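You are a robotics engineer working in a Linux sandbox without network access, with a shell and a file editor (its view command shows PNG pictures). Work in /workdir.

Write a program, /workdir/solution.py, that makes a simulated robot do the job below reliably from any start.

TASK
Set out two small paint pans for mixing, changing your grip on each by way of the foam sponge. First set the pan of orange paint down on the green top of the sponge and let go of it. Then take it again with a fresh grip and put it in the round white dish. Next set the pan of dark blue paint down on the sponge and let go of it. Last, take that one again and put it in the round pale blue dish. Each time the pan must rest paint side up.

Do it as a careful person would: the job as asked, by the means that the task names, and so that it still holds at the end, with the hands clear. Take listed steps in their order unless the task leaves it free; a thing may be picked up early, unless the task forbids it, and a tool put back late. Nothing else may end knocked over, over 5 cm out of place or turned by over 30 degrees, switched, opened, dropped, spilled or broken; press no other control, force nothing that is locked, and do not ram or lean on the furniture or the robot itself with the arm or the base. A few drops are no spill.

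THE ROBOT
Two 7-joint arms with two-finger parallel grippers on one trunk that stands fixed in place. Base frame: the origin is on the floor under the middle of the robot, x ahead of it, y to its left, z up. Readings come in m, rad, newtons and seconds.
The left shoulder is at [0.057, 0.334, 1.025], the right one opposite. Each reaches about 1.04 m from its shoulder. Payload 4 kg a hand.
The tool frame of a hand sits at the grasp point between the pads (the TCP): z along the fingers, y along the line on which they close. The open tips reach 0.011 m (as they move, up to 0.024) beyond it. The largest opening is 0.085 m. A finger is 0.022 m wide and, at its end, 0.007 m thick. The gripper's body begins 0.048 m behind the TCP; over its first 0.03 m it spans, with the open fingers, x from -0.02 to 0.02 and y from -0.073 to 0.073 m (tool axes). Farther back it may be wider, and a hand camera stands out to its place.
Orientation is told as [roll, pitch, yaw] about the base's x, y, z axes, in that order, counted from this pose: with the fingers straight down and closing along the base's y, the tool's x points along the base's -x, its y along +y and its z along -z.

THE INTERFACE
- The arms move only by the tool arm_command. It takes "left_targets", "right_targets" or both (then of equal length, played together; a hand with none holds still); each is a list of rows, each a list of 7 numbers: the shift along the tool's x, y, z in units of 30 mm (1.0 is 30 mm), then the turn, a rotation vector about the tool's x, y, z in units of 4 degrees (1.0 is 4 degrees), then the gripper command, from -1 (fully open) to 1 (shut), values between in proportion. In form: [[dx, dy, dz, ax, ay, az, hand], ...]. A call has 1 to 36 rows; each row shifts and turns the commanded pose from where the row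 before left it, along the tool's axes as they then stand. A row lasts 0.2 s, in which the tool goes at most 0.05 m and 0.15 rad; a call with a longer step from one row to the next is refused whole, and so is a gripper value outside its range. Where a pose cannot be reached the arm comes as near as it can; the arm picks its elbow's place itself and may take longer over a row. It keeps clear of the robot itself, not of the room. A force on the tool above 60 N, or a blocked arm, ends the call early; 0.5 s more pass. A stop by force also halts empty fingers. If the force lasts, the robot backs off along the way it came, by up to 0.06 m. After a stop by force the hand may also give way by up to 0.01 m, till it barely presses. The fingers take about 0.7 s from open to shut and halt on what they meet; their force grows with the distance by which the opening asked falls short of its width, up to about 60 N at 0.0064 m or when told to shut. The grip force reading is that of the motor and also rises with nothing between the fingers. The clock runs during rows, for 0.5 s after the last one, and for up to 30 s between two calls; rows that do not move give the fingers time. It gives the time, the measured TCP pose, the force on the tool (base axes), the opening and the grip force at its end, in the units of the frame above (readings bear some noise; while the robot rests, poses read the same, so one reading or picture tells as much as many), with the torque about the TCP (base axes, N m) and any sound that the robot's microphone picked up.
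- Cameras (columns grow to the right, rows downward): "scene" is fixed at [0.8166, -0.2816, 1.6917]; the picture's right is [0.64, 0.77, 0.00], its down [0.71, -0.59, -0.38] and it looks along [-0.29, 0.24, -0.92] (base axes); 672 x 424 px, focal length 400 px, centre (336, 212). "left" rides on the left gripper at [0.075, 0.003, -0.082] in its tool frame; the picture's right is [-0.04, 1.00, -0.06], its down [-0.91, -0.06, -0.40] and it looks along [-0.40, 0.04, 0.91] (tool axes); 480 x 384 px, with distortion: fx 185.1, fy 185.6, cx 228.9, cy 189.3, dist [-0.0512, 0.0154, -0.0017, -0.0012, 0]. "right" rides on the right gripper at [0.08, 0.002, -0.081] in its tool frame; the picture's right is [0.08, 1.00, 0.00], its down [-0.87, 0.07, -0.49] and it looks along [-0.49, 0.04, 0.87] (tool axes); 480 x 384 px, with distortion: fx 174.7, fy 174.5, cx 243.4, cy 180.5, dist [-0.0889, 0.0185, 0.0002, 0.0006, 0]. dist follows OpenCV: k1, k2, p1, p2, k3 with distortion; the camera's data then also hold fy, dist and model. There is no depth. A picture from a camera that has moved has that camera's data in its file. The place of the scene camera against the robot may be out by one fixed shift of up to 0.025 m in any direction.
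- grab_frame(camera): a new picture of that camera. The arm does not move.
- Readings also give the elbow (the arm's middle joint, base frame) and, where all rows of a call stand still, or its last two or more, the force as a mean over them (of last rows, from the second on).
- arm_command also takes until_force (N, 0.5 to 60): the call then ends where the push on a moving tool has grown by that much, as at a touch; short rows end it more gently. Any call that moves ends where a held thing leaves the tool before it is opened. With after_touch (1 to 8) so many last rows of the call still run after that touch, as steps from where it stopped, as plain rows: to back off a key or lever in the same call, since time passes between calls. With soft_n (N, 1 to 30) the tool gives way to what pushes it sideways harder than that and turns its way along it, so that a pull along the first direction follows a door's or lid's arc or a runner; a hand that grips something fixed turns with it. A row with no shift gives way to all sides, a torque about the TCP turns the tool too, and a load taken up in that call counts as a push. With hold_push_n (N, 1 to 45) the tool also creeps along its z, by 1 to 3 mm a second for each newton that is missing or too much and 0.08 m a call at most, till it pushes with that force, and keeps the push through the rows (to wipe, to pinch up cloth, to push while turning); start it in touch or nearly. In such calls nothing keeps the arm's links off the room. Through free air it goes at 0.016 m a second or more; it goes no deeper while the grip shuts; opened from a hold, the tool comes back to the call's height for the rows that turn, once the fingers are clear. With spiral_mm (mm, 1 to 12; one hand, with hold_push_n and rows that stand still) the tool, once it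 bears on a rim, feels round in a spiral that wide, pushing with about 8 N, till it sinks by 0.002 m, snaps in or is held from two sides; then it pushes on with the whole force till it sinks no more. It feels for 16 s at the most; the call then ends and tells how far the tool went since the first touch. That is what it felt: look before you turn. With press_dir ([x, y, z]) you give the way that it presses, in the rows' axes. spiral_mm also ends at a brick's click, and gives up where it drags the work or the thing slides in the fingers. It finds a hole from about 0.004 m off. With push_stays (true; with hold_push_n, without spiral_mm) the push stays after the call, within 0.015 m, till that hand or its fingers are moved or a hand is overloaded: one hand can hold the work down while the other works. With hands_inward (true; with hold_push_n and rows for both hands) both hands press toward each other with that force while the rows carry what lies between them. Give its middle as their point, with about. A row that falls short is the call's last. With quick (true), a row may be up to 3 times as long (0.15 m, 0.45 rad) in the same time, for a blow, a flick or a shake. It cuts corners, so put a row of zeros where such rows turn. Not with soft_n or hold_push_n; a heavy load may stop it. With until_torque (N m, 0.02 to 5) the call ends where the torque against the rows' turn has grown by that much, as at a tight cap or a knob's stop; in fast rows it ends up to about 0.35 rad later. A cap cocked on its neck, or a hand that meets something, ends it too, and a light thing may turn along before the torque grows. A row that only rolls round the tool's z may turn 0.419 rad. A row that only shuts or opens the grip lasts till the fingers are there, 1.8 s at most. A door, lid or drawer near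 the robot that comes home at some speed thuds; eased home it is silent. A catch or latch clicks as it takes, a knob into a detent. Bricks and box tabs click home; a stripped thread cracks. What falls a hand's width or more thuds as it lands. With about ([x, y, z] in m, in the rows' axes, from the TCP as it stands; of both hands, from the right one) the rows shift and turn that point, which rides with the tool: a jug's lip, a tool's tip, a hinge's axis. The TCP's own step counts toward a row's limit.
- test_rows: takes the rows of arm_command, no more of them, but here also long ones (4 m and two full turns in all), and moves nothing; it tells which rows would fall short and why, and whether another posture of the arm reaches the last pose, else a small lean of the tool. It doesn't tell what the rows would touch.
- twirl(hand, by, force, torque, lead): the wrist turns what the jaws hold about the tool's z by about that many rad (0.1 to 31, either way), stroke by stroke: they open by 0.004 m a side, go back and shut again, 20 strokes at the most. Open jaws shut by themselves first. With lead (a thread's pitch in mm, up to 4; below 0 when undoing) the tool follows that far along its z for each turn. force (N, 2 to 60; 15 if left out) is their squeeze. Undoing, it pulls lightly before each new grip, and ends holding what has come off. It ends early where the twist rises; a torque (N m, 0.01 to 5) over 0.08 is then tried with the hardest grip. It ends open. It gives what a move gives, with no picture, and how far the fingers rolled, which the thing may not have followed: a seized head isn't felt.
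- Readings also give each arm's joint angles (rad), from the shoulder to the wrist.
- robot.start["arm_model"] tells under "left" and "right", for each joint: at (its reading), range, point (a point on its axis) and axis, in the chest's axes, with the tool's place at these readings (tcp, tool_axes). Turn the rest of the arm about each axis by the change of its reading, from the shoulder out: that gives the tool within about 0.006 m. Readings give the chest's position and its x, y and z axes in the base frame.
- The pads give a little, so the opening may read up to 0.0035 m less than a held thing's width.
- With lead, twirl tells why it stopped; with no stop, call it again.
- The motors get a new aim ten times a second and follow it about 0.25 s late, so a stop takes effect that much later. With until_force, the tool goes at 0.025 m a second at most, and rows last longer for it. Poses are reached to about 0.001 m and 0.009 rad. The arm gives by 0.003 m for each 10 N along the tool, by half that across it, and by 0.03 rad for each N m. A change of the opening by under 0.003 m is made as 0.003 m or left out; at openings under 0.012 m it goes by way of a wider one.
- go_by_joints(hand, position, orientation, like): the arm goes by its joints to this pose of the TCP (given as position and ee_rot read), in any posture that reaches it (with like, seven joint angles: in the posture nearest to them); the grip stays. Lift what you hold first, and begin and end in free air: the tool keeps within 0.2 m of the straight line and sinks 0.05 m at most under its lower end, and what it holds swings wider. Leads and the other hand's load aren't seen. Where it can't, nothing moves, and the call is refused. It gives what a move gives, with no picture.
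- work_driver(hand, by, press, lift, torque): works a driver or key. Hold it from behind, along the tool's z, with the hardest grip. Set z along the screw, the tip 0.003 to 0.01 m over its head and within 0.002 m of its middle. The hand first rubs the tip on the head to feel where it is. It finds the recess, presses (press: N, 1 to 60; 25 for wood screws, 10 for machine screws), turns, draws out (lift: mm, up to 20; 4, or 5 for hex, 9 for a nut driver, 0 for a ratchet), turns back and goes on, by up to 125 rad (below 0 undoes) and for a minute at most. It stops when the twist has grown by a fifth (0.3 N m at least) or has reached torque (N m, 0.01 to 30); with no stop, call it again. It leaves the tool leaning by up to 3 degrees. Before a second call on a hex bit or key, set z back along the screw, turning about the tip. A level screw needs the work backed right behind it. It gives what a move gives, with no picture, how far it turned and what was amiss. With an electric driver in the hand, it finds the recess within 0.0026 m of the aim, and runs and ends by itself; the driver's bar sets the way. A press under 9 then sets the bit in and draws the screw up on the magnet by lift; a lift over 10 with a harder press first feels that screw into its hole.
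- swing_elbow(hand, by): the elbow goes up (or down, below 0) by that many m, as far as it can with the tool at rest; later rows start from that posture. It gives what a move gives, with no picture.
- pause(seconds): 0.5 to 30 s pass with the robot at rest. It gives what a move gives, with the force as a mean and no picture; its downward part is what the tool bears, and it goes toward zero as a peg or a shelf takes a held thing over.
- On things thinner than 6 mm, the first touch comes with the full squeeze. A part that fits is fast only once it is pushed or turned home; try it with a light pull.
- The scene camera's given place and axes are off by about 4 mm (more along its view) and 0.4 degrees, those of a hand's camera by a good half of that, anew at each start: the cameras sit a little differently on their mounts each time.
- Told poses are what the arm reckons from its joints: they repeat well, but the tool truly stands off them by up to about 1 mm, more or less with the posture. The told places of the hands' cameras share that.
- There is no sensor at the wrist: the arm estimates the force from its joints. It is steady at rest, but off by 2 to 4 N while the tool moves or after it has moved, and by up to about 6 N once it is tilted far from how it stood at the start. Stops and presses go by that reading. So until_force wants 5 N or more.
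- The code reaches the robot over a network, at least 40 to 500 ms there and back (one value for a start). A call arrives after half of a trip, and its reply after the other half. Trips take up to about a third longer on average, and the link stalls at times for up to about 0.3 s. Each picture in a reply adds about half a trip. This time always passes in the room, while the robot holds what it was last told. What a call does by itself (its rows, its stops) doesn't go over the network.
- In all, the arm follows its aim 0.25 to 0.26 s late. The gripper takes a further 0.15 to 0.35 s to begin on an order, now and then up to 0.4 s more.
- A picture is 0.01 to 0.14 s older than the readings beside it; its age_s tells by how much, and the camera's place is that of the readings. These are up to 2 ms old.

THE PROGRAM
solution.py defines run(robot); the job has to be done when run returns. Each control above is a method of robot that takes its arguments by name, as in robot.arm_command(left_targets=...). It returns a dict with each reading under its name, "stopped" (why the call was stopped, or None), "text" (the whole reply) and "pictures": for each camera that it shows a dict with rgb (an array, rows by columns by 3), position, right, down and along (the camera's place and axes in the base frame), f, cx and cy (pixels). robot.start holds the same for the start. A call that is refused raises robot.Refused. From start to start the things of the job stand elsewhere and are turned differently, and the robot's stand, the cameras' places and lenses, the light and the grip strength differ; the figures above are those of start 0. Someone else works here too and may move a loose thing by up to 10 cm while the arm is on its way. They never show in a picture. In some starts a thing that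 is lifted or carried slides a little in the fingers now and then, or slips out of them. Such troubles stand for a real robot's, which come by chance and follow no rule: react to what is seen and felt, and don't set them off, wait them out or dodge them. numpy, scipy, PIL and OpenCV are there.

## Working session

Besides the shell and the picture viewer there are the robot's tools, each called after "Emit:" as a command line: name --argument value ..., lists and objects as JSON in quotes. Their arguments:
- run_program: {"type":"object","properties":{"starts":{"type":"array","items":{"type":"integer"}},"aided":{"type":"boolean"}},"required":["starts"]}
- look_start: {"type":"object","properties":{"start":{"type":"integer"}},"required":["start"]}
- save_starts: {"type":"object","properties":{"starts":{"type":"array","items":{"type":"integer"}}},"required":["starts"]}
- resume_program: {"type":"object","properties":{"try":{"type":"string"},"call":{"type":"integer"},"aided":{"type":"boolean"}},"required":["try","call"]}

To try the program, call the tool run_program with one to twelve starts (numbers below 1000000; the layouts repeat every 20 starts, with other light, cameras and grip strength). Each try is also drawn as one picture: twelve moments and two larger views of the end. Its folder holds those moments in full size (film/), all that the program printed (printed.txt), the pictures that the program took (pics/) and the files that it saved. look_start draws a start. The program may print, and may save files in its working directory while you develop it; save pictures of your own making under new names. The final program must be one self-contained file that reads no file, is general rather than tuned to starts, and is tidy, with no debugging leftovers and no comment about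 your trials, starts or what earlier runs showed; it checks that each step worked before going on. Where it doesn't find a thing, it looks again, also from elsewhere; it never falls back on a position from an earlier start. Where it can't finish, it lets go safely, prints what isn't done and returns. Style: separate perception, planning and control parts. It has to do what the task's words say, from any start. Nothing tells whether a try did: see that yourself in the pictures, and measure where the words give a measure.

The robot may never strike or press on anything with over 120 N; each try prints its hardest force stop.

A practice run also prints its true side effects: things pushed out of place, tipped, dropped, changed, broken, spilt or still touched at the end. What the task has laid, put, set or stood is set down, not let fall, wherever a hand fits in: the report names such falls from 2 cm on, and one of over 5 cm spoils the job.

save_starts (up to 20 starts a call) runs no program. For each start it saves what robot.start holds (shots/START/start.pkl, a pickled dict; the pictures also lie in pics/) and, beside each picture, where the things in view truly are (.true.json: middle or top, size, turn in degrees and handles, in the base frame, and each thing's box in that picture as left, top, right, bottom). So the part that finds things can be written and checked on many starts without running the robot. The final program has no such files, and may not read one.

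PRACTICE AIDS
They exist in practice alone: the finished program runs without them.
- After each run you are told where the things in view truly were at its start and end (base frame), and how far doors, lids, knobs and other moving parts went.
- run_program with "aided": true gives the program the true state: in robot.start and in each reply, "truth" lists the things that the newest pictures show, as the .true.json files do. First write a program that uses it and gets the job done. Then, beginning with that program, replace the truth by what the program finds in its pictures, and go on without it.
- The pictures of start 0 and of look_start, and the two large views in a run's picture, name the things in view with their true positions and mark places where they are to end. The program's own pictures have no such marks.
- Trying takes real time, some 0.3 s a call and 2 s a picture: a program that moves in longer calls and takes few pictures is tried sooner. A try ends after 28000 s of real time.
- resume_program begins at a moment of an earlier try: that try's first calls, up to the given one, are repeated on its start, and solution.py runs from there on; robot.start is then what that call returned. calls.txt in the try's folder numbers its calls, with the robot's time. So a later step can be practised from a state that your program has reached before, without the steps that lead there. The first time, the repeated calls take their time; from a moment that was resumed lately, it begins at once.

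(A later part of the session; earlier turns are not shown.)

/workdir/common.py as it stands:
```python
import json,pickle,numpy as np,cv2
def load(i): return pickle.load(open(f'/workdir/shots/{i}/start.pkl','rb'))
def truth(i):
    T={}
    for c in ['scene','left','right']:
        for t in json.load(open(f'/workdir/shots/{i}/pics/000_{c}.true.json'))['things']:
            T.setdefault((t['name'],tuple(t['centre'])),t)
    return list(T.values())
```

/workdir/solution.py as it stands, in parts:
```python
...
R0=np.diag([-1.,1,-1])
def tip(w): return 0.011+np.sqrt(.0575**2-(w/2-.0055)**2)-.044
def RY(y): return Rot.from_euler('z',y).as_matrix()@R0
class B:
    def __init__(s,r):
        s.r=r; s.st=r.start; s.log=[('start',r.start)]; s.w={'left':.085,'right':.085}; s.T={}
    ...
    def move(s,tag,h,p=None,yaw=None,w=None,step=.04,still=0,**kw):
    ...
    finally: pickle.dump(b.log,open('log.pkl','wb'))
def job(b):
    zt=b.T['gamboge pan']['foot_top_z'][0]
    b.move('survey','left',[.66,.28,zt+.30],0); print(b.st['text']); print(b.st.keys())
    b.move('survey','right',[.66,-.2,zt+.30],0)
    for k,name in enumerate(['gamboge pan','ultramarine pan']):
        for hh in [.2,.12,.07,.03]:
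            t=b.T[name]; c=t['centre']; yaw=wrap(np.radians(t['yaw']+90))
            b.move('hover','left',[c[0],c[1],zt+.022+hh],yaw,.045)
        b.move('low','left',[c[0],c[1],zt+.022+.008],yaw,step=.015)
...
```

```bash
cd /workdir; ls runs/003_start0 runs/003_start0/pics; cut -c1-420 runs/003_start0/printed.txt | head -120; cat runs/003_start0/calls.txt | head
```

```text
runs/003_start0:
calls.txt
film
film.png
log.pkl
pics
printed.txt
solution.py

runs/003_start0/pics:
000_left.json
000_left.png
000_right.json
000_right.png
000_scene.json
000_scene.png
<class 'list'> ['Refused', 'start']
survey left t 1.6 err mm [-0.4 -0.2 -0.1] pos [0.6596, 0.2798, 1.0209] rot [0.002, 0.003, -0.002] F [0.1, -0.3, -0.7] w 0.0851 gf 0.0 None []
t: 1.6
left_position: [0.6596, 0.2798, 1.0209]
left_ee_rot: [0.002, 0.003, -0.002]
left_ft_force: [0.1, -0.3, -0.7]
left_torque: [-0.11, -0.07, 0.0]
left_gripper_width: 0.0851
left_grip_force: 0.0
left_joint angles: [-0.241, 0.932, -1.075, 0.796, 0.794, 1.719, 2.697]
left_elbow: [0.3832, 0.418, 1.2799]
right_position: [0.4557, -0.06, 1.0015]
right_ee_rot: [0.0, 0.0, 0.0]
right_ft_force: [-1.0, -1.2, 0.6]
right_torque: [0.09, -0.18, -0.02]
right_gripper_width: 0.0851
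right_grip_force: 0.2
right_joint angles: [0.372, 0.469, -0.354, 1.424, 0.164, 1.278, 2.403]
right_elbow: [0.2381, -0.267, 1.4009]
left joints allow a turn about the tool's z of: [0.349, -6.109]
chest position: [-0.0001, 0.0001, 1.0248]
chest axes: [[1.0, -0.0001, 0.0], [0.0001, 1.0, 0.0], [0.0, 0.0, 1.0]]
dict_keys(['stopped', 'text', 't', 'left_position', 'left_ee_rot', 'left_ft_force', 'left_torque', 'left_gripper_width', 'left_grip_force', 'left_joint angles', 'left_elbow', 'right_position', 'right_ee_rot', 'right_ft_force', 'right_torque', 'right_gripper_width', 'right_grip_force', 'right_joint angles', 'right_elbow', "left joints allow a turn about the tool's z of", 'chest position', 'chest axes', 'truth', 'pictu
survey right t 4.3 err mm [0.5 0.7 1. ] pos [0.6605, -0.1993, 1.022] rot [0.0, 0.0, 0.0] F [0.0, -0.8, 0.9] w 0.0851 gf 0.0 None []
hover left t 5.5 err mm [-0.1 -0.1 -0.4] pos [0.5909, 0.2799, 0.9426] rot [0.0, -0.007, -0.258] F [-0.5, 0.7, 0.6] w 0.0451 gf 0.0 None []
hover left t 6.4 err mm [-0.3 -0.2  0.3] pos [0.5907, 0.2798, 0.8633] rot [-0.003, 0.002, -0.264] F [-1.0, -0.2, 0.5] w 0.0451 gf 0.0 None []
hover left t 7.6 err mm [-0.3  0.  -0.3] pos [0.5907, 0.28, 0.8127] rot [0.002, 0.002, -0.263] F [-0.1, 0.0, 0.2] w 0.0451 gf 0.1 None []
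hover left t 8.4 err mm [0.5 0.  0.9] pos [0.5915, 0.28, 0.7739] rot [-0.002, 0.0, -0.263] F [-0.7, 0.5, 0.0] w 0.0451 gf 0.0 None []
low left t 9.4 err mm [-0.3  0.3 -0.9] pos [0.5907, 0.2803, 0.7501] rot [-0.002, 0.0, -0.262] F [0.3, 0.0, 0.7] w 0.0451 gf 0.0 None []
touch left t 12.8 err mm [0.6 0.4 7.6] pos [0.5916, 0.2804, 0.7426] rot [-0.002, 0.0, -0.262] F [-0.3, -0.8, 1.1] w 0.0451 gf 0.2 stopped in row 15 (left hand): the force on the tool changed by as much as was asked; the commanded pose now lies on the row's line, as far along as the tool got []
t: 12.8
left_position: [0.5916, 0.2804, 0.7426]
left_ee_rot: [-0.002, 0.0, -0.262]
left_ft_force: [-0.3, -0.8, 1.1]
left_torque: [0.08, 0.05, 0.14]
left_gripper_width: 0.0451
left_grip_force: 0.2
left_joint angles: [-0.41, 1.159, -0.988, 1.51, 1.058, 1.072, 2.562]
left_elbow: [0.4078, 0.4908, 1.198]
right_position: [0.6603, -0.1992, 1.0217]
right_ee_rot: [0.0, 0.002, 0.0]
right_ft_force: [-0.1, -1.3, 2.6]
right_torque: [0.07, 0.11, 0.06]
right_gripper_width: 0.0851
right_grip_force: 0.0
right_joint angles: [0.11, 0.817, -0.307, 0.728, 0.222, 1.621, 2.829]
right_elbow: [0.3641, -0.302, 1.3139]
left joints allow a turn about the tool's z of: [0.524, -6.283]
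chest position: [-0.0001, 0.0001, 1.0248]
chest axes: [[1.0, 0.0, 0.0], [0.0, 1.0, 0.0], [0.0, 0.0, 1.0]]
stopped in row 15 (left hand): the force on the tool changed by as much as was asked; the commanded pose now lies on the row's line, as far along as the tool got
up left t 13.7 err mm [-0.8  0.   0. ] pos [0.5902, 0.28, 0.7469] rot [0.007, -0.005, -0.262] F [-0.2, 0.0, -0.4] w 0.0451 gf 0.1 None []
grip left t 15.2 err mm [ 0.   0.  -0.2] pos [0.5902, 0.28, 0.7467] rot [0.007, -0.005, -0.262] F [-0.2, 0.1, -0.4] w 0.0185 gf 21.1 None []
{'name': 'gamboge pan', 'centre': [0.591, 0.28, 0.725], 'size': [0.018, 0.029, 0.009], 'yaw': 75.0, 'tilt': 0, 'foot_top_z': [0.721, 0.73]}
lift left t 16.4 err mm [0.8 0.1 0.4] pos [0.5918, 0.2801, 0.7974] rot [0.004, 0.007, -0.262] F [-0.5, 0.5, -0.1] w 0.0185 gf 21.8 None []
{'name': 'gamboge pan', 'centre': [0.592, 0.28, 0.776], 'size': [0.018, 0.029, 0.009], 'yaw': 75.0, 'tilt': 1, 'foot_top_z': [0.771, 0.781]}
carry left t 17.8 err mm [-0.2 -0.3  0.8] pos [0.5998, 0.1957, 0.7978] rot [-0.005, -0.005, -0.002] F [-0.4, -0.3, -0.5] w 0.0185 gf 21.4 None []
{'name': 'gamboge pan', 'centre': [0.6, 0.195, 0.776], 'size': [0.018, 0.029, 0.009], 'yaw': 90.0, 'tilt': 1, 'foot_top_z': [0.772, 0.781]}
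{'name': 'sponge', 'centre': [0.6, 0.196, 0.737], 'corners': [[0.645, 0.221, 0.738], [0.559, 0.228, 0.749], [0.555, 0.171, 0.724], [0.641, 0.164, 0.724]], 'top_z': 0.752}
lower left t 18.7 err mm [ 0.1  0.2 -0.7] pos [0.6001, 0.1962, 0.7813] rot [-0.002, 0.001, 0.005] F [-0.2, -0.5, 0.8] w 0.0185 gf 21.7 None []
{'name': 'gamboge pan', 'centre': [0.6, 0.196, 0.76], 'size': [0.018, 0.029, 0.009], 'yaw': 90.0, 'tilt': 1, 'foot_top_z': [0.755, 0.764]}
press left t 21.1 err mm [0.7 0.1 2.3] pos [0.6007, 0.1961, 0.7753] rot [-0.002, 0.0, 0.005] F [0.5, -0.8, 3.9] w 0.0185 gf 21.5 None []
{'name': 'gamboge pan', 'centre': [0.601, 0.195, 0.754], 'size': [0.018, 0.029, 0.009], 'yaw': 90.0, 'tilt': 1, 'foot_top_z': [0.749, 0.758]} {'name': 'sponge', 'centre': [0.6, 0.196, 0.736], 'corners': [[0.645, 0.221, 0.724], [0.559, 0.228, 0.724], [0.555, 0.171, 0.724], [0.641, 0.164, 0.724]], 'top_z': 0.752}
open left t 22.3 err mm [-0.1 -0.2 -1.8] pos [0.6006, 0.1959, 0.7735] rot [0.0, 0.0, 0.005] F [0.8, -1.0, 1.4] w 0.0403 gf 0.0 None []
{'name': 'gamboge pan', 'centre': [0.598, 0.195, 0.756], 'size': [0.018, 0.029, 0.009], 'yaw': 89.0, 'tilt': 0, 'foot_top_z': [0.752, 0.761]}
rise left t 23.1 err mm [-0.2  0.   0.4] pos [0.5998, 0.196, 0.8084] rot [-0.001, 0.0, -0.003] F [0.0, -1.0, -0.9] w 0.0403 gf 0.1 None []
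rise left t 24.0 err mm [-0.3  0.2 -0.5] pos [0.5997, 0.1962, 0.8575] rot [-0.001, 0.0, -0.003] F [-0.2, -1.5, -0.6] w 0.0403 gf 0.1 None []
rise left t 25.4 err mm [ 0.3 -0.8 -0.1] pos [0.6003, 0.1952, 0.9779] rot [0.003, 0.005, 0.003] F [-0.3, -0.2, -1.2] w 0.0403 gf 0.0 None []
{'name': 'gamboge pan', 'centre': [0.598, 0.195, 0.756], 'size': [0.018, 0.029, 0.009], 'yaw': 89.0, 'tilt': 0, 'foot_top_z': [0.752, 0.761]} {'name': 'sponge', 'centre': [0.6, 0.196, 0.737], 'corners': [[0.645, 0.221, 0.738], [0.559, 0.228, 0.724], [0.554, 0.171, 0.724], [0.64, 0.164, 0.724]], 'top_z': 0.752}
park left t 27.6 err mm [ 0.3  0.1 -0.1] pos [0.5503, 0.4761, 1.0209] rot [-0.002, -0.003, 0.0] F [-0.3, -0.9, 0.1] w 0.0403 gf 0.0 None []
hover right t 30.3 err mm [  19.9 -130.7   15.1] pos [0.6179, 0.0643, 0.9891] rot [0.003, -0.004, -0.009] F [-0.9, -2.6, 1.6] w 0.0451 gf 0.0 None []
hover right t 34.0 err mm [  13.9 -106.8   74.9] pos [0.6119, 0.0882, 0.9689] rot [0.009, -0.003, -0.008] F [0.7, -1.9, 1.7] w 0.0451 gf 0.1 None []
hover right t 36.2 err mm [  9.3 -79.7  92.1] pos [0.6073, 0.1153, 0.9361] rot [0.009, -0.012, -0.017] F [1.1, -2.7, 1.2] w 0.0451 gf 0.1 None []
hover right t 39.5 err mm [  3.3 -46.4  73. ] pos [0.6013, 0.1486, 0.877] rot [0.007, -0.018, -0.018] F [-1.6, -1.7, 2.2] w 0.0451 gf 0.1 None []
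low right t 42.0 err mm [ -0.6 -30.5  60.9] pos [0.5974, 0.1645, 0.8388] rot [0.009, -0.018, -0.018] F [0.8, -0.9, 1.8] w 0.0451 gf 0.1 None []
grip right t 43.4 err mm [ 0.5 -0.4  0.3] pos [0.5979, 0.1641, 0.8391] rot [0.011, -0.016, -0.017] F [0.2, -0.3, 0.9] w 0.0151 gf 0.0 None []
{'name': 'gamboge pan', 'centre': [0.598, 0.195, 0.756], 'size': [0.018, 0.029, 0.009], 'yaw': 89.0, 'tilt': 0, 'foot_top_z': [0.752, 0.761]}
lift right t 44.5 err mm [ -1.9 -26.9  34.7] pos [0.5961, 0.1681, 0.8317] rot [0.011, -0.018, -0.017] F [-1.5, -1.7, 1.6] w 0.0151 gf 0.0 None []
{'name': 'gamboge pan', 'centre': [0.598, 0.195, 0.756], 'size': [0.018, 0.029, 0.009], 'yaw': 89.0, 'tilt': 0, 'foot_top_z': [0.752, 0.761]}
lift right t 46.1 err mm [ -3.  -23.9 -29.7] pos [0.595, 0.1711, 0.8373] rot [0.017, -0.019, -0.016] F [0.9, -1.6, 1.4] w 0.0151 gf 0.0 None []
{'name': 'gamboge pan', 'centre': [0.598, 0.195, 0.756], 'size': [0.018, 0.029, 0.009], 'yaw': 89.0, 'tilt': 0, 'foot_top_z': [0.752, 0.761]}
carry right t 47.6 err mm [-149.8   93.5  -29. ] pos [0.6022, 0.1645, 0.838] rot [0.019, -0.023, -0.015] F [0.8, -0.4, 1.6] w 0.0151 gf 0.1 None []
{'name': 'gamboge pan', 'centre': [0.598, 0.195, 0.756], 'size': [0.018, 0.029, 0.009], 'yaw': 89.0, 'tilt': 0, 'foot_top_z': [0.752, 0.761]}
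carry right t 48.9 err mm [-142.8   87.3   10.6] pos [0.6092, 0.1583, 0.8376] rot [0.023, -0.022, -0.014] F [-0.8, -0.4, 1.2] w 0.0151 gf 0.0 None []
{'name': 'gamboge pan', 'centre': [0.598, 0.195, 0.756], 'size': [0.018, 0.029, 0.009], 'yaw': 89.0, 'tilt': 0, 'foot_top_z': [0.752, 0.761]}
carry right t 50.3 err mm [-134.8   81.2   42.3] pos [0.6172, 0.1522, 0.8343] rot [0.027, -0.026, -0.014] F [0.7, -1.9, 1.2] w 0.0151 gf 0.0 None []
{'name': 'gamboge pan', 'centre': [0.598, 0.195, 0.756], 'size': [0.018, 0.029, 0.009], 'yaw': 89.0, 'tilt': 0, 'foot_top_z': [0.752, 0.761]}
lower right t 52.3 err mm [-125.4   73.7   70.4] pos [0.6266, 0.1447, 0.8274] rot [0.028, -0.029, -0.014] F [-0.9, -1.4, 0.6] w 0.0151 gf 0.1 None []
{'name': 'gamboge pan', 'centre': [0.598, 0.195, 0.756], 'size': [0.018, 0.029, 0.009], 'yaw': 89.0, 'tilt': 0, 'foot_top_z': [0.752, 0.761]}
Traceback (most recent call last):
  File "solution.py", line 38, in run
    try: job(b)
         ~~~^^^
  File "solution.py", line 74, in job
    b.move('press','right',[d[0],d[1],zt+.026-.003],0,step=.001,until_force=6); print(b.T[name])
    ~~~~~~^^^^^^^^^^^^^^^^^^^^^^^^^^^^^^^^^^^^^^^^^^^^^^^^^^^^^^^^^^^^^^^^^^^^
  File "solution.py", line 30, in move
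    s.st=s.r.arm_command(**{h+'_targets':[[float(x) for x in r] for r in rows]},**kw); s.upd()
         ~~~~~~~~~~~~~~~^^^^^^^^^^^^^^^^^^^^^^^^^^^^^^^^^^^^^^^^^^^^^^^^^^^^^^^^^^^^^
Refused: the rows must be a list of 1 to 36 entries
1 1.6 s arm_command
2 4.3 s arm_command
3 5.5 s arm_command
4 6.4 s arm_command
5 7.6 s arm_command
6 8.4 s arm_command
7 9.4 s arm_command
8 12.8 s arm_command
9 13.7 s arm_command
10 15.2 s arm_command
```

View /workdir/runs/003_start0/film.png

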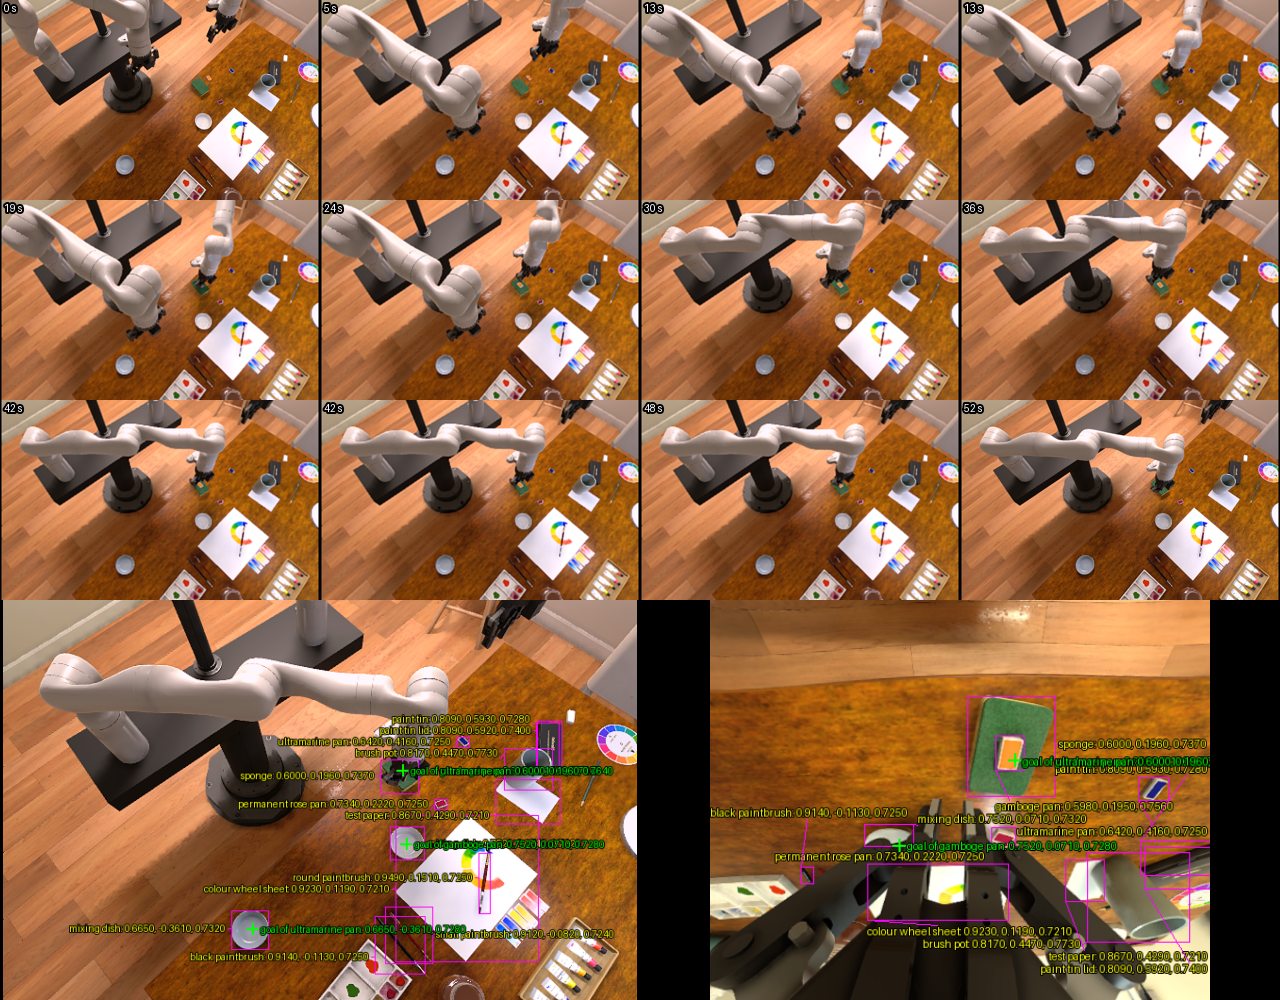

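```bash
cd /workdir; python3 - <<'E'
from common import *
log=pickle.load(open('runs/003_start0/log.pkl','rb'))
for tag,s in log:
    if 'right' in tag: print(tag,s['right_joint angles'],s['right_elbow'], [l for l in s['text'].split('\n')[17:] if not l.startswith('chest')])
L=np.array([.06,.33]);R=np.array([.06,-.33])
for i in range(20):
    T=truth(i); g=lambda n:[t for t in T if t['name']==n]
    d=sorted(g('mixing dish'),key=lambda t:-t['centre'][1])
    it=[g('gamboge pan')[0],g('ultramarine pan')[0],g('sponge')[0],d[0],d[1]]
    print(i,'z',it[0]['foot_top_z'][0],'L: or,bl,sp,wd,bd',[round(float(np.linalg.norm(t['centre'][:2]-L)),2) for t in it],'R: sp,wd,bd',[round(float(np.linalg.norm(t['centre'][:2]-R)),2) for t in it[2:]])
for i in range(0,40,2):
    s=load(i); print(i,s['left_joint angles'],s['right_joint angles'])
E
```

```text
survey right [0.11, 0.817, -0.307, 0.728, 0.222, 1.621, 2.829] [0.3641, -0.302, 1.3139] ["right joints allow a turn about the tool's z of: [6.283, -0.349]"]
hover right [0.607, 1.171, -0.25, 0.052, 0.244, 1.915, 2.51] [0.381, -0.114, 1.1899] ['right hand out of reach, approached as far as the arm can: row 8 (row 8: joint 4 at its end (1 is at the shoulder); short by 0.023 m and 0.0 rad)', "right joints allow a turn about the tool's z of: [5.585, -0.524]"]
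hover right [0.642, 1.218, -0.414, 0.021, 0.407, 1.897, 2.48] [0.379, -0.0989, 1.1729] ['right hand out of reach, approached as far as the arm can: row 2 (row 2: joint 4 at its end (1 is at the shoulder); short by 0.033 m and 0.017 rad)', "right joints allow a turn about the tool's z of: [5.411, -0.524]"]
hover right [0.674, 1.244, -0.305, 0.063, 0.3, 1.82, 2.431] [0.375, -0.086, 1.1609] ['right hand out of reach, approached as far as the arm can: row 2 (row 2: joint 4 at its end (1 is at the shoulder); short by 0.022 m and 0.0 rad)', "right joints allow a turn about the tool's z of: [5.411, -0.524]"]
hover right [0.724, 1.34, -0.075, 0.026, 0.08, 1.759, 2.4] [0.37, -0.0629, 1.1219] ['right hand out of reach, approached as far as the arm can: row 2 (row 2: joint 4 at its end (1 is at the shoulder); short by 0.01 m and 0.017 rad)', "right joints allow a turn about the tool's z of: [5.411, -0.524]"]
low right [0.747, 1.389, 0.143, 0.026, -0.136, 1.709, 2.382] [0.3679, -0.0529, 1.1] ['right hand out of reach, approached as far as the arm can: row 4 (row 4: joint 4 at its end (1 is at the shoulder); short by 0.014 m and 0.017 rad)', "right joints allow a turn about the tool's z of: [5.411, -0.524]"]
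grip right [0.744, 1.391, 0.141, 0.021, -0.138, 1.712, 2.384] [0.3679, -0.054, 1.0988] ['right_joint angles: [0.744, 1.391, 0.141, 0.021, -0.138, 1.712, 2.384]', 'right_elbow: [0.3679, -0.054, 1.0988]', "right joints allow a turn about the tool's z of: [5.411, -0.524]"]
lift right [0.75, 1.401, 0.141, 0.021, -0.138, 1.702, 2.379] [0.367, -0.0511, 1.0949] ['right hand out of reach, approached as far as the arm can: row 1 (row 1: joint 4 at its end (1 is at the shoulder); short by 0.009 m and 0.0 rad)', "right joints allow a turn about the tool's z of: [5.411, -0.524]"]
lift right [0.756, 1.386, 0.22, 0.037, -0.218, 1.695, 2.379] [0.3651, -0.0501, 1.101] ['right hand out of reach, approached as far as the arm can: row 1 (row 1: joint 4 at its end (1 is at the shoulder); short by 0.009 m and 0.017 rad)', "right joints allow a turn about the tool's z of: [5.411, -0.524]"]
carry right [0.742, 1.384, 0.234, 0.035, -0.23, 1.695, 2.393] [0.369, -0.0539, 1.1011] ['right hand out of reach, approached as far as the arm can: row 1 (row 1: joint 4 at its end (1 is at the shoulder); short by 0.017 m and 0.0 rad)', "right joints allow a turn about the tool's z of: [5.411, -0.524]"]
carry right [0.728, 1.391, 0.234, 0.021, -0.234, 1.698, 2.405] [0.3731, -0.0591, 1.099] ['right hand out of reach, approached as far as the arm can: row 1 (row 1: joint 4 at its end (1 is at the shoulder); short by 0.02 m and 0.0 rad)', "right joints allow a turn about the tool's z of: [5.411, -0.524]"]
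carry right [0.714, 1.391, 0.255, 0.03, -0.255, 1.684, 2.421] [0.377, -0.063, 1.098] ['right hand out of reach, approached as far as the arm can: row 1 (row 1: joint 4 at its end (1 is at the shoulder); short by 0.018 m and 0.0 rad)', "right joints allow a turn about the tool's z of: [5.411, -0.524]"]
lower right [0.702, 1.398, 0.319, 0.038, -0.319, 1.669, 2.44] [0.381, -0.067, 1.0949] ['right hand out of reach, approached as far as the arm can: row 2 (row 2: joint 4 at its end (1 is at the shoulder); short by 0.015 m and 0.017 rad)', "right joints allow a turn about the tool's z of: [5.411, -0.524]"]
0 z 0.721 L: or,bl,sp,wd,bd [0.53, 0.59, 0.56, 0.74, 0.92] R: sp,wd,bd [0.75, 0.8, 0.61]
1 z 0.785 L: or,bl,sp,wd,bd [0.59, 0.62, 0.59, 0.76, 0.98] R: sp,wd,bd [0.72, 0.67, 0.73]
2 z 0.708 L: or,bl,sp,wd,bd [0.56, 0.61, 0.59, 0.75, 0.83] R: sp,wd,bd [0.7, 0.75, 0.7]
3 z 0.808 L: or,bl,sp,wd,bd [0.66, 0.7, 0.65, 0.81, 0.85] R: sp,wd,bd [0.74, 0.77, 0.64]
4 z 0.806 L: or,bl,sp,wd,bd [0.6, 0.69, 0.71, 0.83, 1.02] R: sp,wd,bd [0.67, 0.58, 0.65]
5 z 0.778 L: or,bl,sp,wd,bd [0.57, 0.59, 0.56, 0.67, 0.93] R: sp,wd,bd [0.66, 0.63, 0.7]
6 z 0.722 L: or,bl,sp,wd,bd [0.56, 0.71, 0.64, 0.79, 0.95] R: sp,wd,bd [0.65, 0.68, 0.58]
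7 z 0.707 L: or,bl,sp,wd,bd [0.58, 0.64, 0.65, 0.67, 0.79] R: sp,wd,bd [0.82, 0.69, 0.66]
8 z 0.794 L: or,bl,sp,wd,bd [0.65, 0.7, 0.7, 0.81, 0.99] R: sp,wd,bd [0.72, 0.7, 0.68]
9 z 0.773 L: or,bl,sp,wd,bd [0.56, 0.61, 0.59, 0.75, 1.0] R: sp,wd,bd [0.67, 0.65, 0.67]
10 z 0.776 L: or,bl,sp,wd,bd [0.6, 0.63, 0.59, 0.67, 0.93] R: sp,wd,bd [0.74, 0.62, 0.58]
11 z 0.8 L: or,bl,sp,wd,bd [0.54, 0.64, 0.62, 0.67, 0.85] R: sp,wd,bd [0.67, 0.55, 0.62]
12 z 0.776 L: or,bl,sp,wd,bd [0.63, 0.65, 0.67, 0.7, 0.88] R: sp,wd,bd [0.69, 0.58, 0.7]
13 z 0.774 L: or,bl,sp,wd,bd [0.64, 0.69, 0.58, 0.73, 0.9] R: sp,wd,bd [0.69, 0.69, 0.68]
14 z 0.718 L: or,bl,sp,wd,bd [0.61, 0.67, 0.72, 0.67, 0.89] R: sp,wd,bd [0.74, 0.61, 0.6]
15 z 0.797 L: or,bl,sp,wd,bd [0.68, 0.71, 0.61, 0.8, 1.0] R: sp,wd,bd [0.67, 0.5, 0.64]
16 z 0.699 L: or,bl,sp,wd,bd [0.57, 0.66, 0.63, 0.67, 0.83] R: sp,wd,bd [0.78, 0.68, 0.72]
17 z 0.732 L: or,bl,sp,wd,bd [0.59, 0.72, 0.66, 0.88, 0.81] R: sp,wd,bd [0.71, 0.71, 0.57]
18 z 0.7 L: or,bl,sp,wd,bd [0.6, 0.69, 0.62, 0.77, 0.84] R: sp,wd,bd [0.75, 0.81, 0.72]
19 z 0.733 L: or,bl,sp,wd,bd [0.66, 0.67, 0.68, 0.71, 0.81] R: sp,wd,bd [0.76, 0.66, 0.61]
0 [-0.688, 0.73, -1.25, 1.543, 0.7, 1.381, 2.52] [0.372, 0.469, -0.354, 1.424, 0.164, 1.278, 2.403]
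2 [0.457, 0.443, 0.78, 1.484, -0.316, 1.344, -2.798] [-0.133, 0.593, -0.806, 1.426, 0.431, 1.302, 2.44]
4 [0.321, 0.393, -0.36, 1.323, 0.131, 1.452, 2.466] [-0.389, 0.29, -1.011, 1.456, 0.244, 1.529, 2.527]
6 [-0.255, 0.571, -0.897, 1.48, 0.452, 1.309, 2.459] [-0.616, 0.77, -1.159, 1.517, 0.716, 1.33, 2.531]
8 [-0.494, 0.511, -1.121, 1.438, 0.459, 1.473, 2.522] [0.01, 0.298, -0.593, 1.435, 0.166, 1.459, 2.538]
10 [-0.574, 0.449, -1.136, 1.4, 0.405, 1.543, 2.611] [-0.229, 0.543, -0.826, 1.489, 0.405, 1.288, 2.503]
12 [-0.112, 0.274, -0.681, 1.501, 0.173, 1.429, 2.564] [-0.138, 0.538, -0.764, 1.393, 0.372, 1.358, 2.508]
14 [-0.14, 0.705, -0.616, 1.339, 0.41, 1.225, 2.639] [-0.058, 0.621, -0.7, 1.48, 0.417, 1.192, 2.436]
16 [0.513, 0.485, 0.955, 1.648, -0.415, 1.227, -2.613] [0.23, 0.649, -0.442, 1.288, 0.276, 1.265, 2.464]
18 [0.426, 0.654, 0.796, 1.381, -0.469, 1.299, -2.751] [0.168, 0.634, -0.489, 1.34, 0.298, 1.239, 2.468]
20 [-0.351, 0.496, -0.562, 1.545, 0.278, 1.182, 2.878] [0.34, 0.408, -0.335, 1.396, 0.133, 1.36, 2.464]
22 [-0.745, 0.593, -1.133, 1.625, 0.557, 1.286, 2.656] [-0.096, 0.597, -0.721, 1.485, 0.407, 1.213, 2.459]
24 [0.288, 0.379, -0.386, 1.342, 0.14, 1.447, 2.477] [-0.831, 0.621, -1.517, 1.587, 0.62, 1.525, 2.435]
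26 [-0.349, 0.569, -1.012, 1.475, 0.485, 1.367, 2.45] [-0.307, 0.764, -0.997, 1.389, 0.642, 1.328, 2.428]
28 [-0.794, 0.096, -0.005, 1.679, 0.0, 1.368, -2.354] [-0.531, 0.3, -1.138, 1.552, 0.272, 1.464, 2.522]
30 [-0.836, 0.093, 0.03, 1.656, -0.003, 1.393, -2.274] [-0.009, 0.391, -0.728, 1.473, 0.262, 1.377, 2.41]
32 [-0.237, 0.49, -0.813, 1.415, 0.356, 1.384, 2.56] [-0.096, 0.311, -0.717, 1.487, 0.204, 1.419, 2.512]
34 [-0.597, 0.597, -1.241, 1.597, 0.574, 1.365, 2.429] [-0.079, 0.618, -0.705, 1.504, 0.421, 1.175, 2.442]
36 [0.513, 0.522, 0.92, 1.655, -0.442, 1.187, -2.63] [0.405, 0.482, -0.33, 1.403, 0.157, 1.283, 2.398]
38 [-0.4, 0.674, -0.88, 1.405, 0.524, 1.304, 2.635] [-0.077, 0.993, -1.333, 1.293, 0.953, 1.531, 2.009]
```

```bash
cd /workdir; cp solution.py explore0.py; python3 - <<'E'
s=open('explore0.py').read()
s=s[:s.index('def job(b):')]
s=s.replace("def RY(y): return Rot.from_euler('z',y).as_matrix()@R0","def RY(y):\n    y,l=y if isinstance(y,tuple) else (y,0)\n    return Rot.from_euler('yz',[l,y]).as_matrix()@R0")
s+='''
def pic(b,*cams):
    for c in cams:
        r=b.r.grab_frame(camera=c); b.log.append(('pic '+c,r))
    return r
def job(b):
    zt=b.T['gamboge pan']['foot_top_z'][0]
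    for rows in ([[-3,0,0,0,0,0,-1]],[[-3,0,0,0,0,0,-1],[-12,0,0,0,0,0,-1]],[[0,0,0,0,0,20,-1]],[[0,-11,0,0,0,0,-1]]):
        r=b.r.test_rows(left_targets=rows); print({k:v for k,v in r.items() if k!='truth'})
    b.move('a','left',[.5,.15,zt+.30],0.3)
    b.move('a','right',[.5,-.22,zt+.30],0)
    b.move('a','right',[.5,-.22,zt+.30],-2.5)
    b.move('a','right',[.5,-.15,zt+.33],(-1.57,1.3))
    b.move('a','left',[.5,.08,zt+.30],0.0,.04)
    r=pic(b,'right'); print(r.keys(), r['text'])
    b.move('a','left',[.5,.08,zt+.30],1.57)
    pic(b,'right')
    b.move('a','left',[.5,.08,zt+.30],3.14)
    pic(b,'right')
    b.move('a','left',[.58,.28,zt+.30],(3.14,.26))
    b.move('a','right',[.58,-.22,zt+.30],(-3.14,.26))
    pic(b,'left','right','scene')
    print(b.st['text'])
'''
open('solution.py','w').write(s)
E
```

```text
(no output)
```

Emit:
run_program --starts '[19]' --aided true

```text
start 19: the program ran to its end; ended at 19 s after 19 calls; force stops 0; side effects: none; picture: runs/004_start19/film.png
truly, at the start (base frame, m): gamboge pan middle [0.706, 0.176, 0.737], turned 12.0 degrees; sponge middle [0.697, 0.084, 0.748]; mixing dish middle [0.658, -0.051, 0.744], turned 108.0 degrees; ultramarine pan middle [0.733, 0.335, 0.737], turned -162.0 degrees; mixing dish middle [0.66, -0.221, 0.744], turned -134.0 degrees; kitchen roll middle [0.657, 0.472, 0.839], turned -172.0 degrees; permanent rose pan middle [0.767, 0.196, 0.737], turned -35.0 degrees; brush drawer middle [0.762, 0.393, 0.644], slid to 0.0 (shut 0.0, open 0.319); measuring jug middle [0.705, -0.456, 0.802], turned -5.0 degrees; test paper middle [0.924, 0.379, 0.733], its own corners [[0.848, 0.423, 0.733], [0.854, 0.327, 0.733], [0.999, 0.336, 0.733], [0.993, 0.432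, 0.733]], 100% lying open; paint drawer middle [0.767, -0.246, 0.644], slid to 0.0 (shut 0.0, open 0.319); paint tin lid middle [0.883, 0.539, 0.752], turned to -0.0 degrees (shut 0.0, open 180.0); paint tin middle [0.884, 0.539, 0.74], turned -93.0 degrees
truly, at the end (base frame, m): gamboge pan middle [0.706, 0.176, 0.737], turned 12.0 degrees; sponge middle [0.697, 0.084, 0.748]; mixing dish middle [0.658, -0.051, 0.744], turned 108.0 degrees; ultramarine pan middle [0.733, 0.335, 0.737], turned -162.0 degrees; mixing dish middle [0.66, -0.221, 0.744], turned -134.0 degrees; measuring jug middle [0.705, -0.456, 0.802], turned -5.0 degrees; permanent rose pan middle [0.767, 0.196, 0.737], turned -35.0 degrees; paint drawer middle [0.767, -0.246, 0.644], slid to 0.0 (shut 0.0, open 0.319)
truly, parts that move: brush drawer slides from 0 (shut) to 319 (open) mm: 0 at the start, 0 to 0 on the way, 0 at the end; paint drawer slides from 0 (shut) to 319 (open) mm: 0 at the start, 0 to 0 on the way, 0 at the end; paint tin lid turns from 0 (shut) to 180 (open) degrees: -0 at the start, -0 to -0 on the way, -0 at the end
': '', 'pictures': {}}
{'stopped': None, 'text': 'left hand would fall short: row 1 (row 1: joint 6, 7 at its end (1 is at the shoulder); short by 0.005 m and 0.0 rad; another posture of the arm reaches the last pose)', 'left hand would fall short': 'row 1 (row 1: joint 6, 7 at its end (1 is at the shoulder); short by 0.005 m and 0.0 rad; another posture of the arm reaches the last pose)', 'pictures': {}}
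a left t 2.2 err mm [-0.4 -0.6 -0.2] pos [0.4996, 0.1494, 1.0328] rot [0.001, -0.003, 0.299] F [-1.4, 1.8, 0.6] w 0.0852 gf 0.0 None []
a right t 3.2 err mm [-0.1 -0.4  0.5] pos [0.4999, -0.2204, 1.0335] rot [0.003, -0.004, 0.0] F [1.7, 0.7, -0.5] w 0.0852 gf 0.1 None []
a right t 7.5 err mm [0. 0. 0.] pos [0.5, -0.22, 1.033] rot [0.002, -0.002, -2.499] F [1.5, 0.2, 0.9] w 0.0852 gf 0.1 None []
a right t 10.6 err mm [ 0.8 -0.2  0.2] pos [0.5008, -0.1502, 1.0632] rot [-0.021, 1.304, -1.597] F [-1.4, -4.6, 0.7] w 0.0852 gf 0.0 None []
a left t 11.8 err mm [-0.4  0.1 -0.1] pos [0.4996, 0.0801, 1.0329] rot [0.005, 0.002, 0.004] F [-1.4, 0.2, -0.2] w 0.0396 gf 0.1 None []
dict_keys(['stopped', 'text', 'taken', 'truth', 'pictures']) taken
a left t 13.3 err mm [-0.4  1.2 -0.3] pos [0.4996, 0.0812, 1.0327] rot [-0.002, -0.003, 0.255] F [-1.4, -0.2, 0.2] w 0.0396 gf 0.0 None []
a left t 14.2 err mm [-0.4  1.3 -0.2] pos [0.4996, 0.0813, 1.0328] rot [-0.002, -0.002, 0.263] F [-1.3, 0.1, 0.1] w 0.0396 gf 0.1 None []
a left t 15.2 err mm [ -80.9 -196.6   -1.6] pos [0.4991, 0.0834, 1.0314] rot [-0.002, -0.002, 0.272] F [-0.7, -0.2, 0.4] w 0.0396 gf 0.0 None []
a right t 18.9 err mm [-0.1  0.2  0.4] pos [0.5799, -0.2198, 1.0334] rot [0.004, 0.258, -3.138] F [1.1, 1.6, 2.2] w 0.0852 gf 0.0 None []
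t: 18.9
left_position: [0.4991, 0.0835, 1.0315]
left_ee_rot: [-0.009, -0.002, 0.272]
left_ft_force: [-0.8, 0.5, 0.1]
left_torque: [-0.01, -0.11, 0.11]
left_gripper_width: 0.0396
left_grip_force: 0.0
left_joint angles: [1.14, 1.119, 1.976, 1.311, -1.201, 2.042, -3.061]
left_elbow: [0.2321, -0.01, 1.2029]
right_position: [0.5799, -0.2198, 1.0334]
right_ee_rot: [0.004, 0.258, -3.138]
right_ft_force: [1.1, 1.6, 2.2]
right_torque: [-0.34, 0.45, 0.04]
right_gripper_width: 0.0852
right_grip_force: 0.0
right_joint angles: [0.431, 0.37, 0.272, 1.482, -0.054, 1.049, -0.164]
right_elbow: [0.2021, -0.2711, 1.4158]
right joints allow a turn about the tool's z of: [3.491, -4.014]
chest position: [0.0001, -0.0001, 1.0249]
chest axes: [[1.0, 0.0001, 0.0], [-0.0001, 1.0, 0.0], [0.0, 0.0, 1.0]]
```

```bash
cd /workdir; head -6 runs/004_start19/printed.txt; ls runs/004_start19/pics; python3 - <<'E'
from common import *
log=pickle.load(open('runs/004_start19/log.pkl','rb'))
print(log[0][1]['left_joint angles'])
ims=[list(s['pictures'].values())[0]['rgb'] for t,s in log if t.startswith('pic')]
a=np.hstack([cv2.resize(ims[0],None,fx=1.5,fy=1.5,interpolation=cv2.INTER_CUBIC),cv2.resize(ims[4],None,fx=1.5,fy=1.5,interpolation=cv2.INTER_CUBIC)])
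b=np.zeros((424,a.shape[1],3),np.uint8); b[:,:672]=ims[5]
c=cv2.resize(load(16)['pictures']['scene']['rgb'][200:412,380:672],None,fx=2,fy=2,interpolation=cv2.INTER_CUBIC); b[:,700:700+c.shape[1]]=c
cv2.imwrite('/tmp/a.png',np.vstack([a,b])[...,::-1])
E
```

```text
<class 'list'> ['Refused', 'start']
{'stopped': None, 'text': 'every row is in reach', 'every row is in reach': '', 'pictures': {}}
{'stopped': None, 'text': 'left hand would fall short: row 2 (row 2: joint 7 at its end (1 is at the shoulder); short by 0.248 m and 0.0 rad; no clear posture reaches the last pose from here)', 'left hand would fall short': 'row 2 (row 2: joint 7 at its end (1 is at the shoulder); short by 0.248 m and 0.0 rad; no clear posture reaches the last pose from here)', 'pictures': {}}
{'stopped': None, 'text': 'every row is in reach', 'every row is in reach': '', 'pictures': {}}
{'stopped': None, 'text': 'left hand would fall short: row 1 (row 1: joint 6, 7 at its end (1 is at the shoulder); short by 0.005 m and 0.0 rad; another posture of the arm reaches the last pose)', 'left hand would fall short': 'row 1 (row 1: joint 6, 7 at its end (1 is at the shoulder); short by 0.005 m and 0.0 rad; another posture of the arm reaches the last pose)', 'pictures': {}}
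a left t 2.2 err mm [-0.4 -0.6 -0.2] pos [0.4996, 0.1494, 1.0328] rot [0.001, -0.003, 0.299] F [-1.4, 1.8, 0.6] w 0.0852 gf 0.0 None []
000_left.json
000_left.png
000_right.json
000_right.png
000_scene.json
000_scene.png
011_right.json
011_right.png
014_right.json
014_right.png
016_right.json
016_right.png
020_left.json
020_left.png
021_right.json
021_right.png
022_scene.json
022_scene.png
[0.654, 0.742, 1.162, 1.517, -0.689, 1.34, -2.567]
```

View /tmp/a.png

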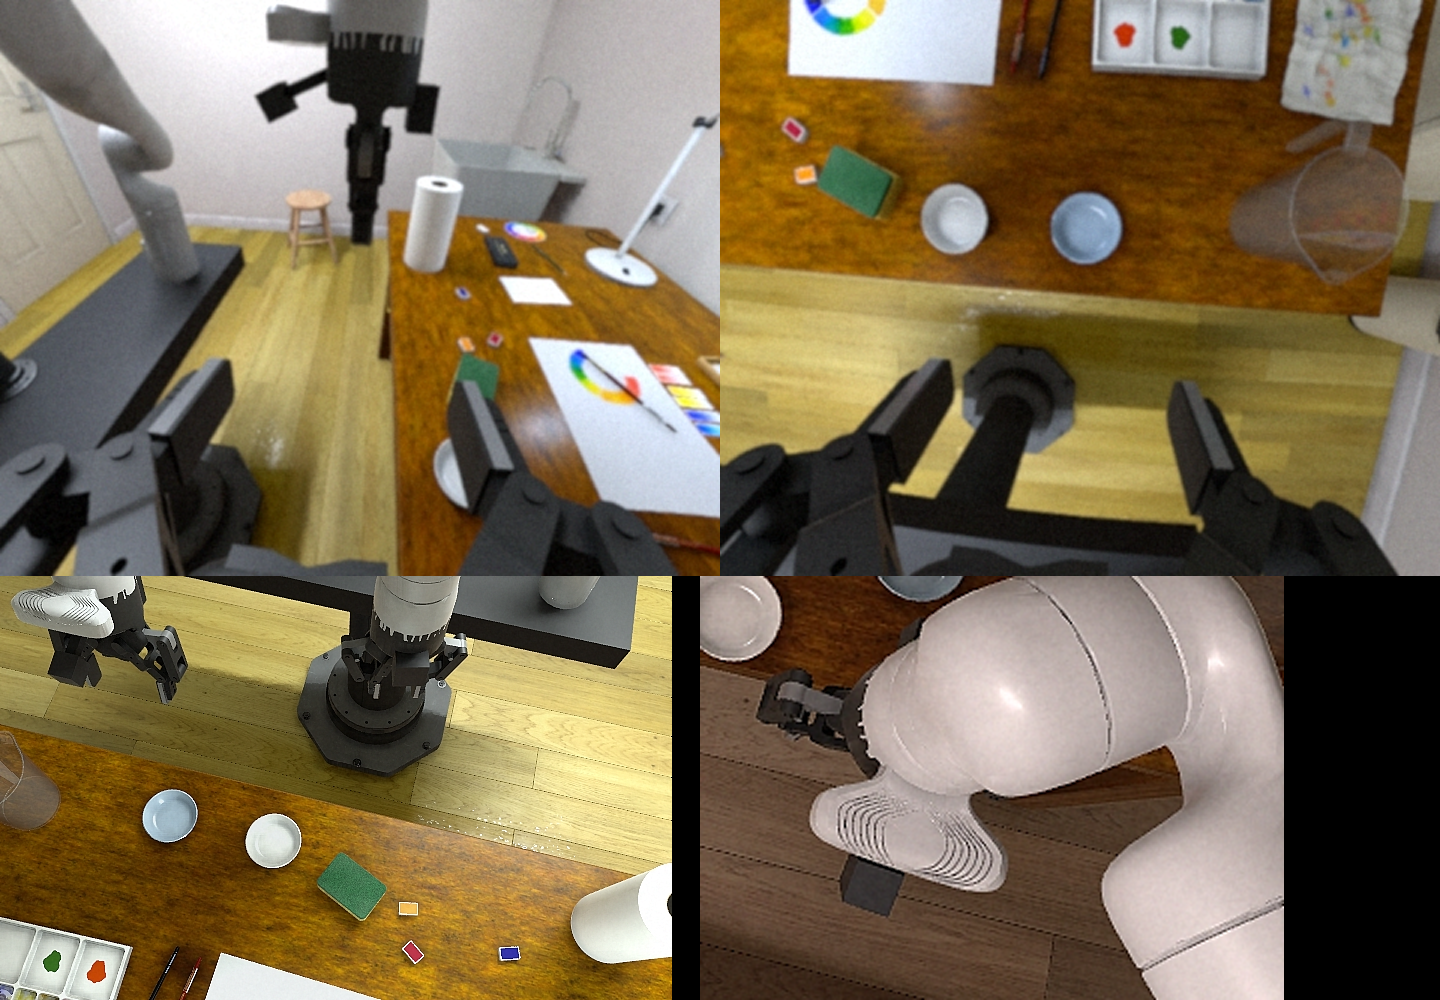

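```bash
cd /workdir; python3 - <<'E'
from common import *
log=pickle.load(open('runs/004_start19/log.pkl','rb'))
p=[list(s['pictures'].values())[0] for t,s in log if t.startswith('pic')][0]
K=np.array([[p['f'],0,p['cx']],[0,p['fy'],p['cy']],[0,0,1]])
for n,uv in dict(tipL=(350,243),tipR=(371,243),cam1=(255,97),cam2=(268,122),cam3=(298,105),cam4=(286,80),box1=(433,134),box2=(439,86),box3=(406,131),vis1=(266,42),vis2=(266,8),body1=(328,100),body2=(417,60),wr=(428,5)).items():
    x=cv2.undistortPoints(np.array([[uv]])/1.5,K,p['dist'])[0,0]
    d=x[0]*p['right']+x[1]*p['down']+p['along']
    y=0.08-(0.02 if n.startswith('tip') else 0.015 if n[:3] in('cam','box') else 0.04 if n[:3]=='vis' else 0)
    P=p['position']+d*(y-p['position'][1])/d[1]
    print(n,np.round([-(P[0]-.4996),-(P[2]-1.0329)],3))
for t,s in log:
    if t.startswith('a'): print(t,s['left_joint angles'],s['right_joint angles'])
log=pickle.load(open('runs/003_start0/log.pkl','rb'))
for t,s in log:
    if 'left' in t: print(t,s['left_position'],s['left_joint angles'])
E
```

```text
tipL [0.013 0.022]
tipR [-0.008  0.02 ]
cam1 [ 0.096 -0.106]
cam2 [ 0.087 -0.087]
cam3 [ 0.06  -0.101]
cam4 [ 0.069 -0.119]
box1 [-0.052 -0.086]
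box2 [-0.051 -0.121]
box3 [-0.03  -0.087]
vis1 [ 0.074 -0.142]
vis2 [ 0.072 -0.161]
body1 [ 0.038 -0.105]
body2 [-0.033 -0.138]
wr [-0.036 -0.172]
a left [1.136, 0.88, 1.684, 1.408, -0.892, 1.758, -3.06] [-0.133, 0.593, -0.806, 1.426, 0.431, 1.304, 2.44]
a right [1.133, 0.88, 1.681, 1.408, -0.892, 1.758, -3.058] [-0.295, 0.485, -0.852, 1.436, 0.365, 1.381, 2.574]
a right [1.133, 0.88, 1.681, 1.408, -0.892, 1.758, -3.058] [0.058, 0.379, -0.272, 1.445, 0.105, 1.333, 0.305]
a right [1.133, 0.88, 1.681, 1.408, -0.892, 1.758, -3.058] [-0.73, 0.735, -0.733, 1.758, -0.915, 1.189, 2.199]
a left [1.187, 0.883, 1.592, 1.286, -0.902, 1.765, -2.969] [-0.728, 0.735, -0.731, 1.758, -0.911, 1.189, 2.197]
a left [1.14, 1.121, 1.977, 1.297, -1.201, 2.046, -3.056] [-0.728, 0.735, -0.731, 1.758, -0.911, 1.189, 2.197]
a left [1.14, 1.119, 1.976, 1.295, -1.201, 2.047, -3.063] [-0.728, 0.735, -0.731, 1.756, -0.911, 1.189, 2.197]
a left [1.14, 1.121, 1.977, 1.304, -1.197, 2.044, -3.065] [-0.728, 0.735, -0.731, 1.756, -0.911, 1.189, 2.197]
a right [1.14, 1.119, 1.976, 1.311, -1.201, 2.042, -3.061] [0.431, 0.37, 0.272, 1.482, -0.054, 1.049, -0.164]
survey left [0.6596, 0.2798, 1.0209] [-0.241, 0.932, -1.075, 0.796, 0.794, 1.719, 2.697]
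hover left [0.5909, 0.2799, 0.9426] [-0.452, 0.899, -1.18, 1.325, 0.822, 1.424, 2.719]
hover left [0.5907, 0.2798, 0.8633] [-0.442, 0.991, -1.107, 1.428, 0.894, 1.274, 2.667]
hover left [0.5907, 0.28, 0.8127] [-0.435, 1.065, -1.073, 1.477, 0.976, 1.194, 2.611]
hover left [0.5915, 0.28, 0.7739] [-0.422, 1.117, -1.028, 1.499, 1.021, 1.124, 2.585]
low left [0.5907, 0.2803, 0.7501] [-0.415, 1.15, -1.0, 1.51, 1.051, 1.084, 2.567]
touch left [0.5916, 0.2804, 0.7426] [-0.41, 1.159, -0.988, 1.51, 1.058, 1.072, 2.562]
up left [0.5902, 0.28, 0.7469] [-0.408, 1.147, -0.988, 1.522, 1.061, 1.07, 2.552]
grip left [0.5902, 0.28, 0.7467] [-0.408, 1.147, -0.988, 1.522, 1.061, 1.07, 2.552]
lift left [0.5918, 0.2801, 0.7974] [-0.421, 1.079, -1.038, 1.478, 0.977, 1.164, 2.611]
carry left [0.5998, 0.1957, 0.7978] [-0.236, 1.08, -0.991, 1.401, 0.935, 1.155, 2.262]
lower left [0.6001, 0.1962, 0.7813] [-0.225, 1.105, -0.97, 1.4, 0.946, 1.138, 2.251]
press left [0.6007, 0.1961, 0.7753] [-0.223, 1.114, -0.963, 1.403, 0.955, 1.126, 2.248]
open left [0.6006, 0.1959, 0.7735] [-0.223, 1.115, -0.962, 1.403, 0.956, 1.122, 2.246]
rise left [0.5998, 0.196, 0.8084] [-0.232, 1.065, -0.991, 1.389, 0.915, 1.176, 2.278]
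rise left [0.5997, 0.1962, 0.8575] [-0.239, 0.998, -1.028, 1.344, 0.855, 1.264, 2.318]
rise left [0.6003, 0.1952, 0.9779] [-0.216, 0.876, -1.101, 1.138, 0.756, 1.527, 2.409]
park left [0.5503, 0.4761, 1.0209] [-0.853, 0.784, -1.22, 1.244, 0.724, 1.566, 2.899]
```

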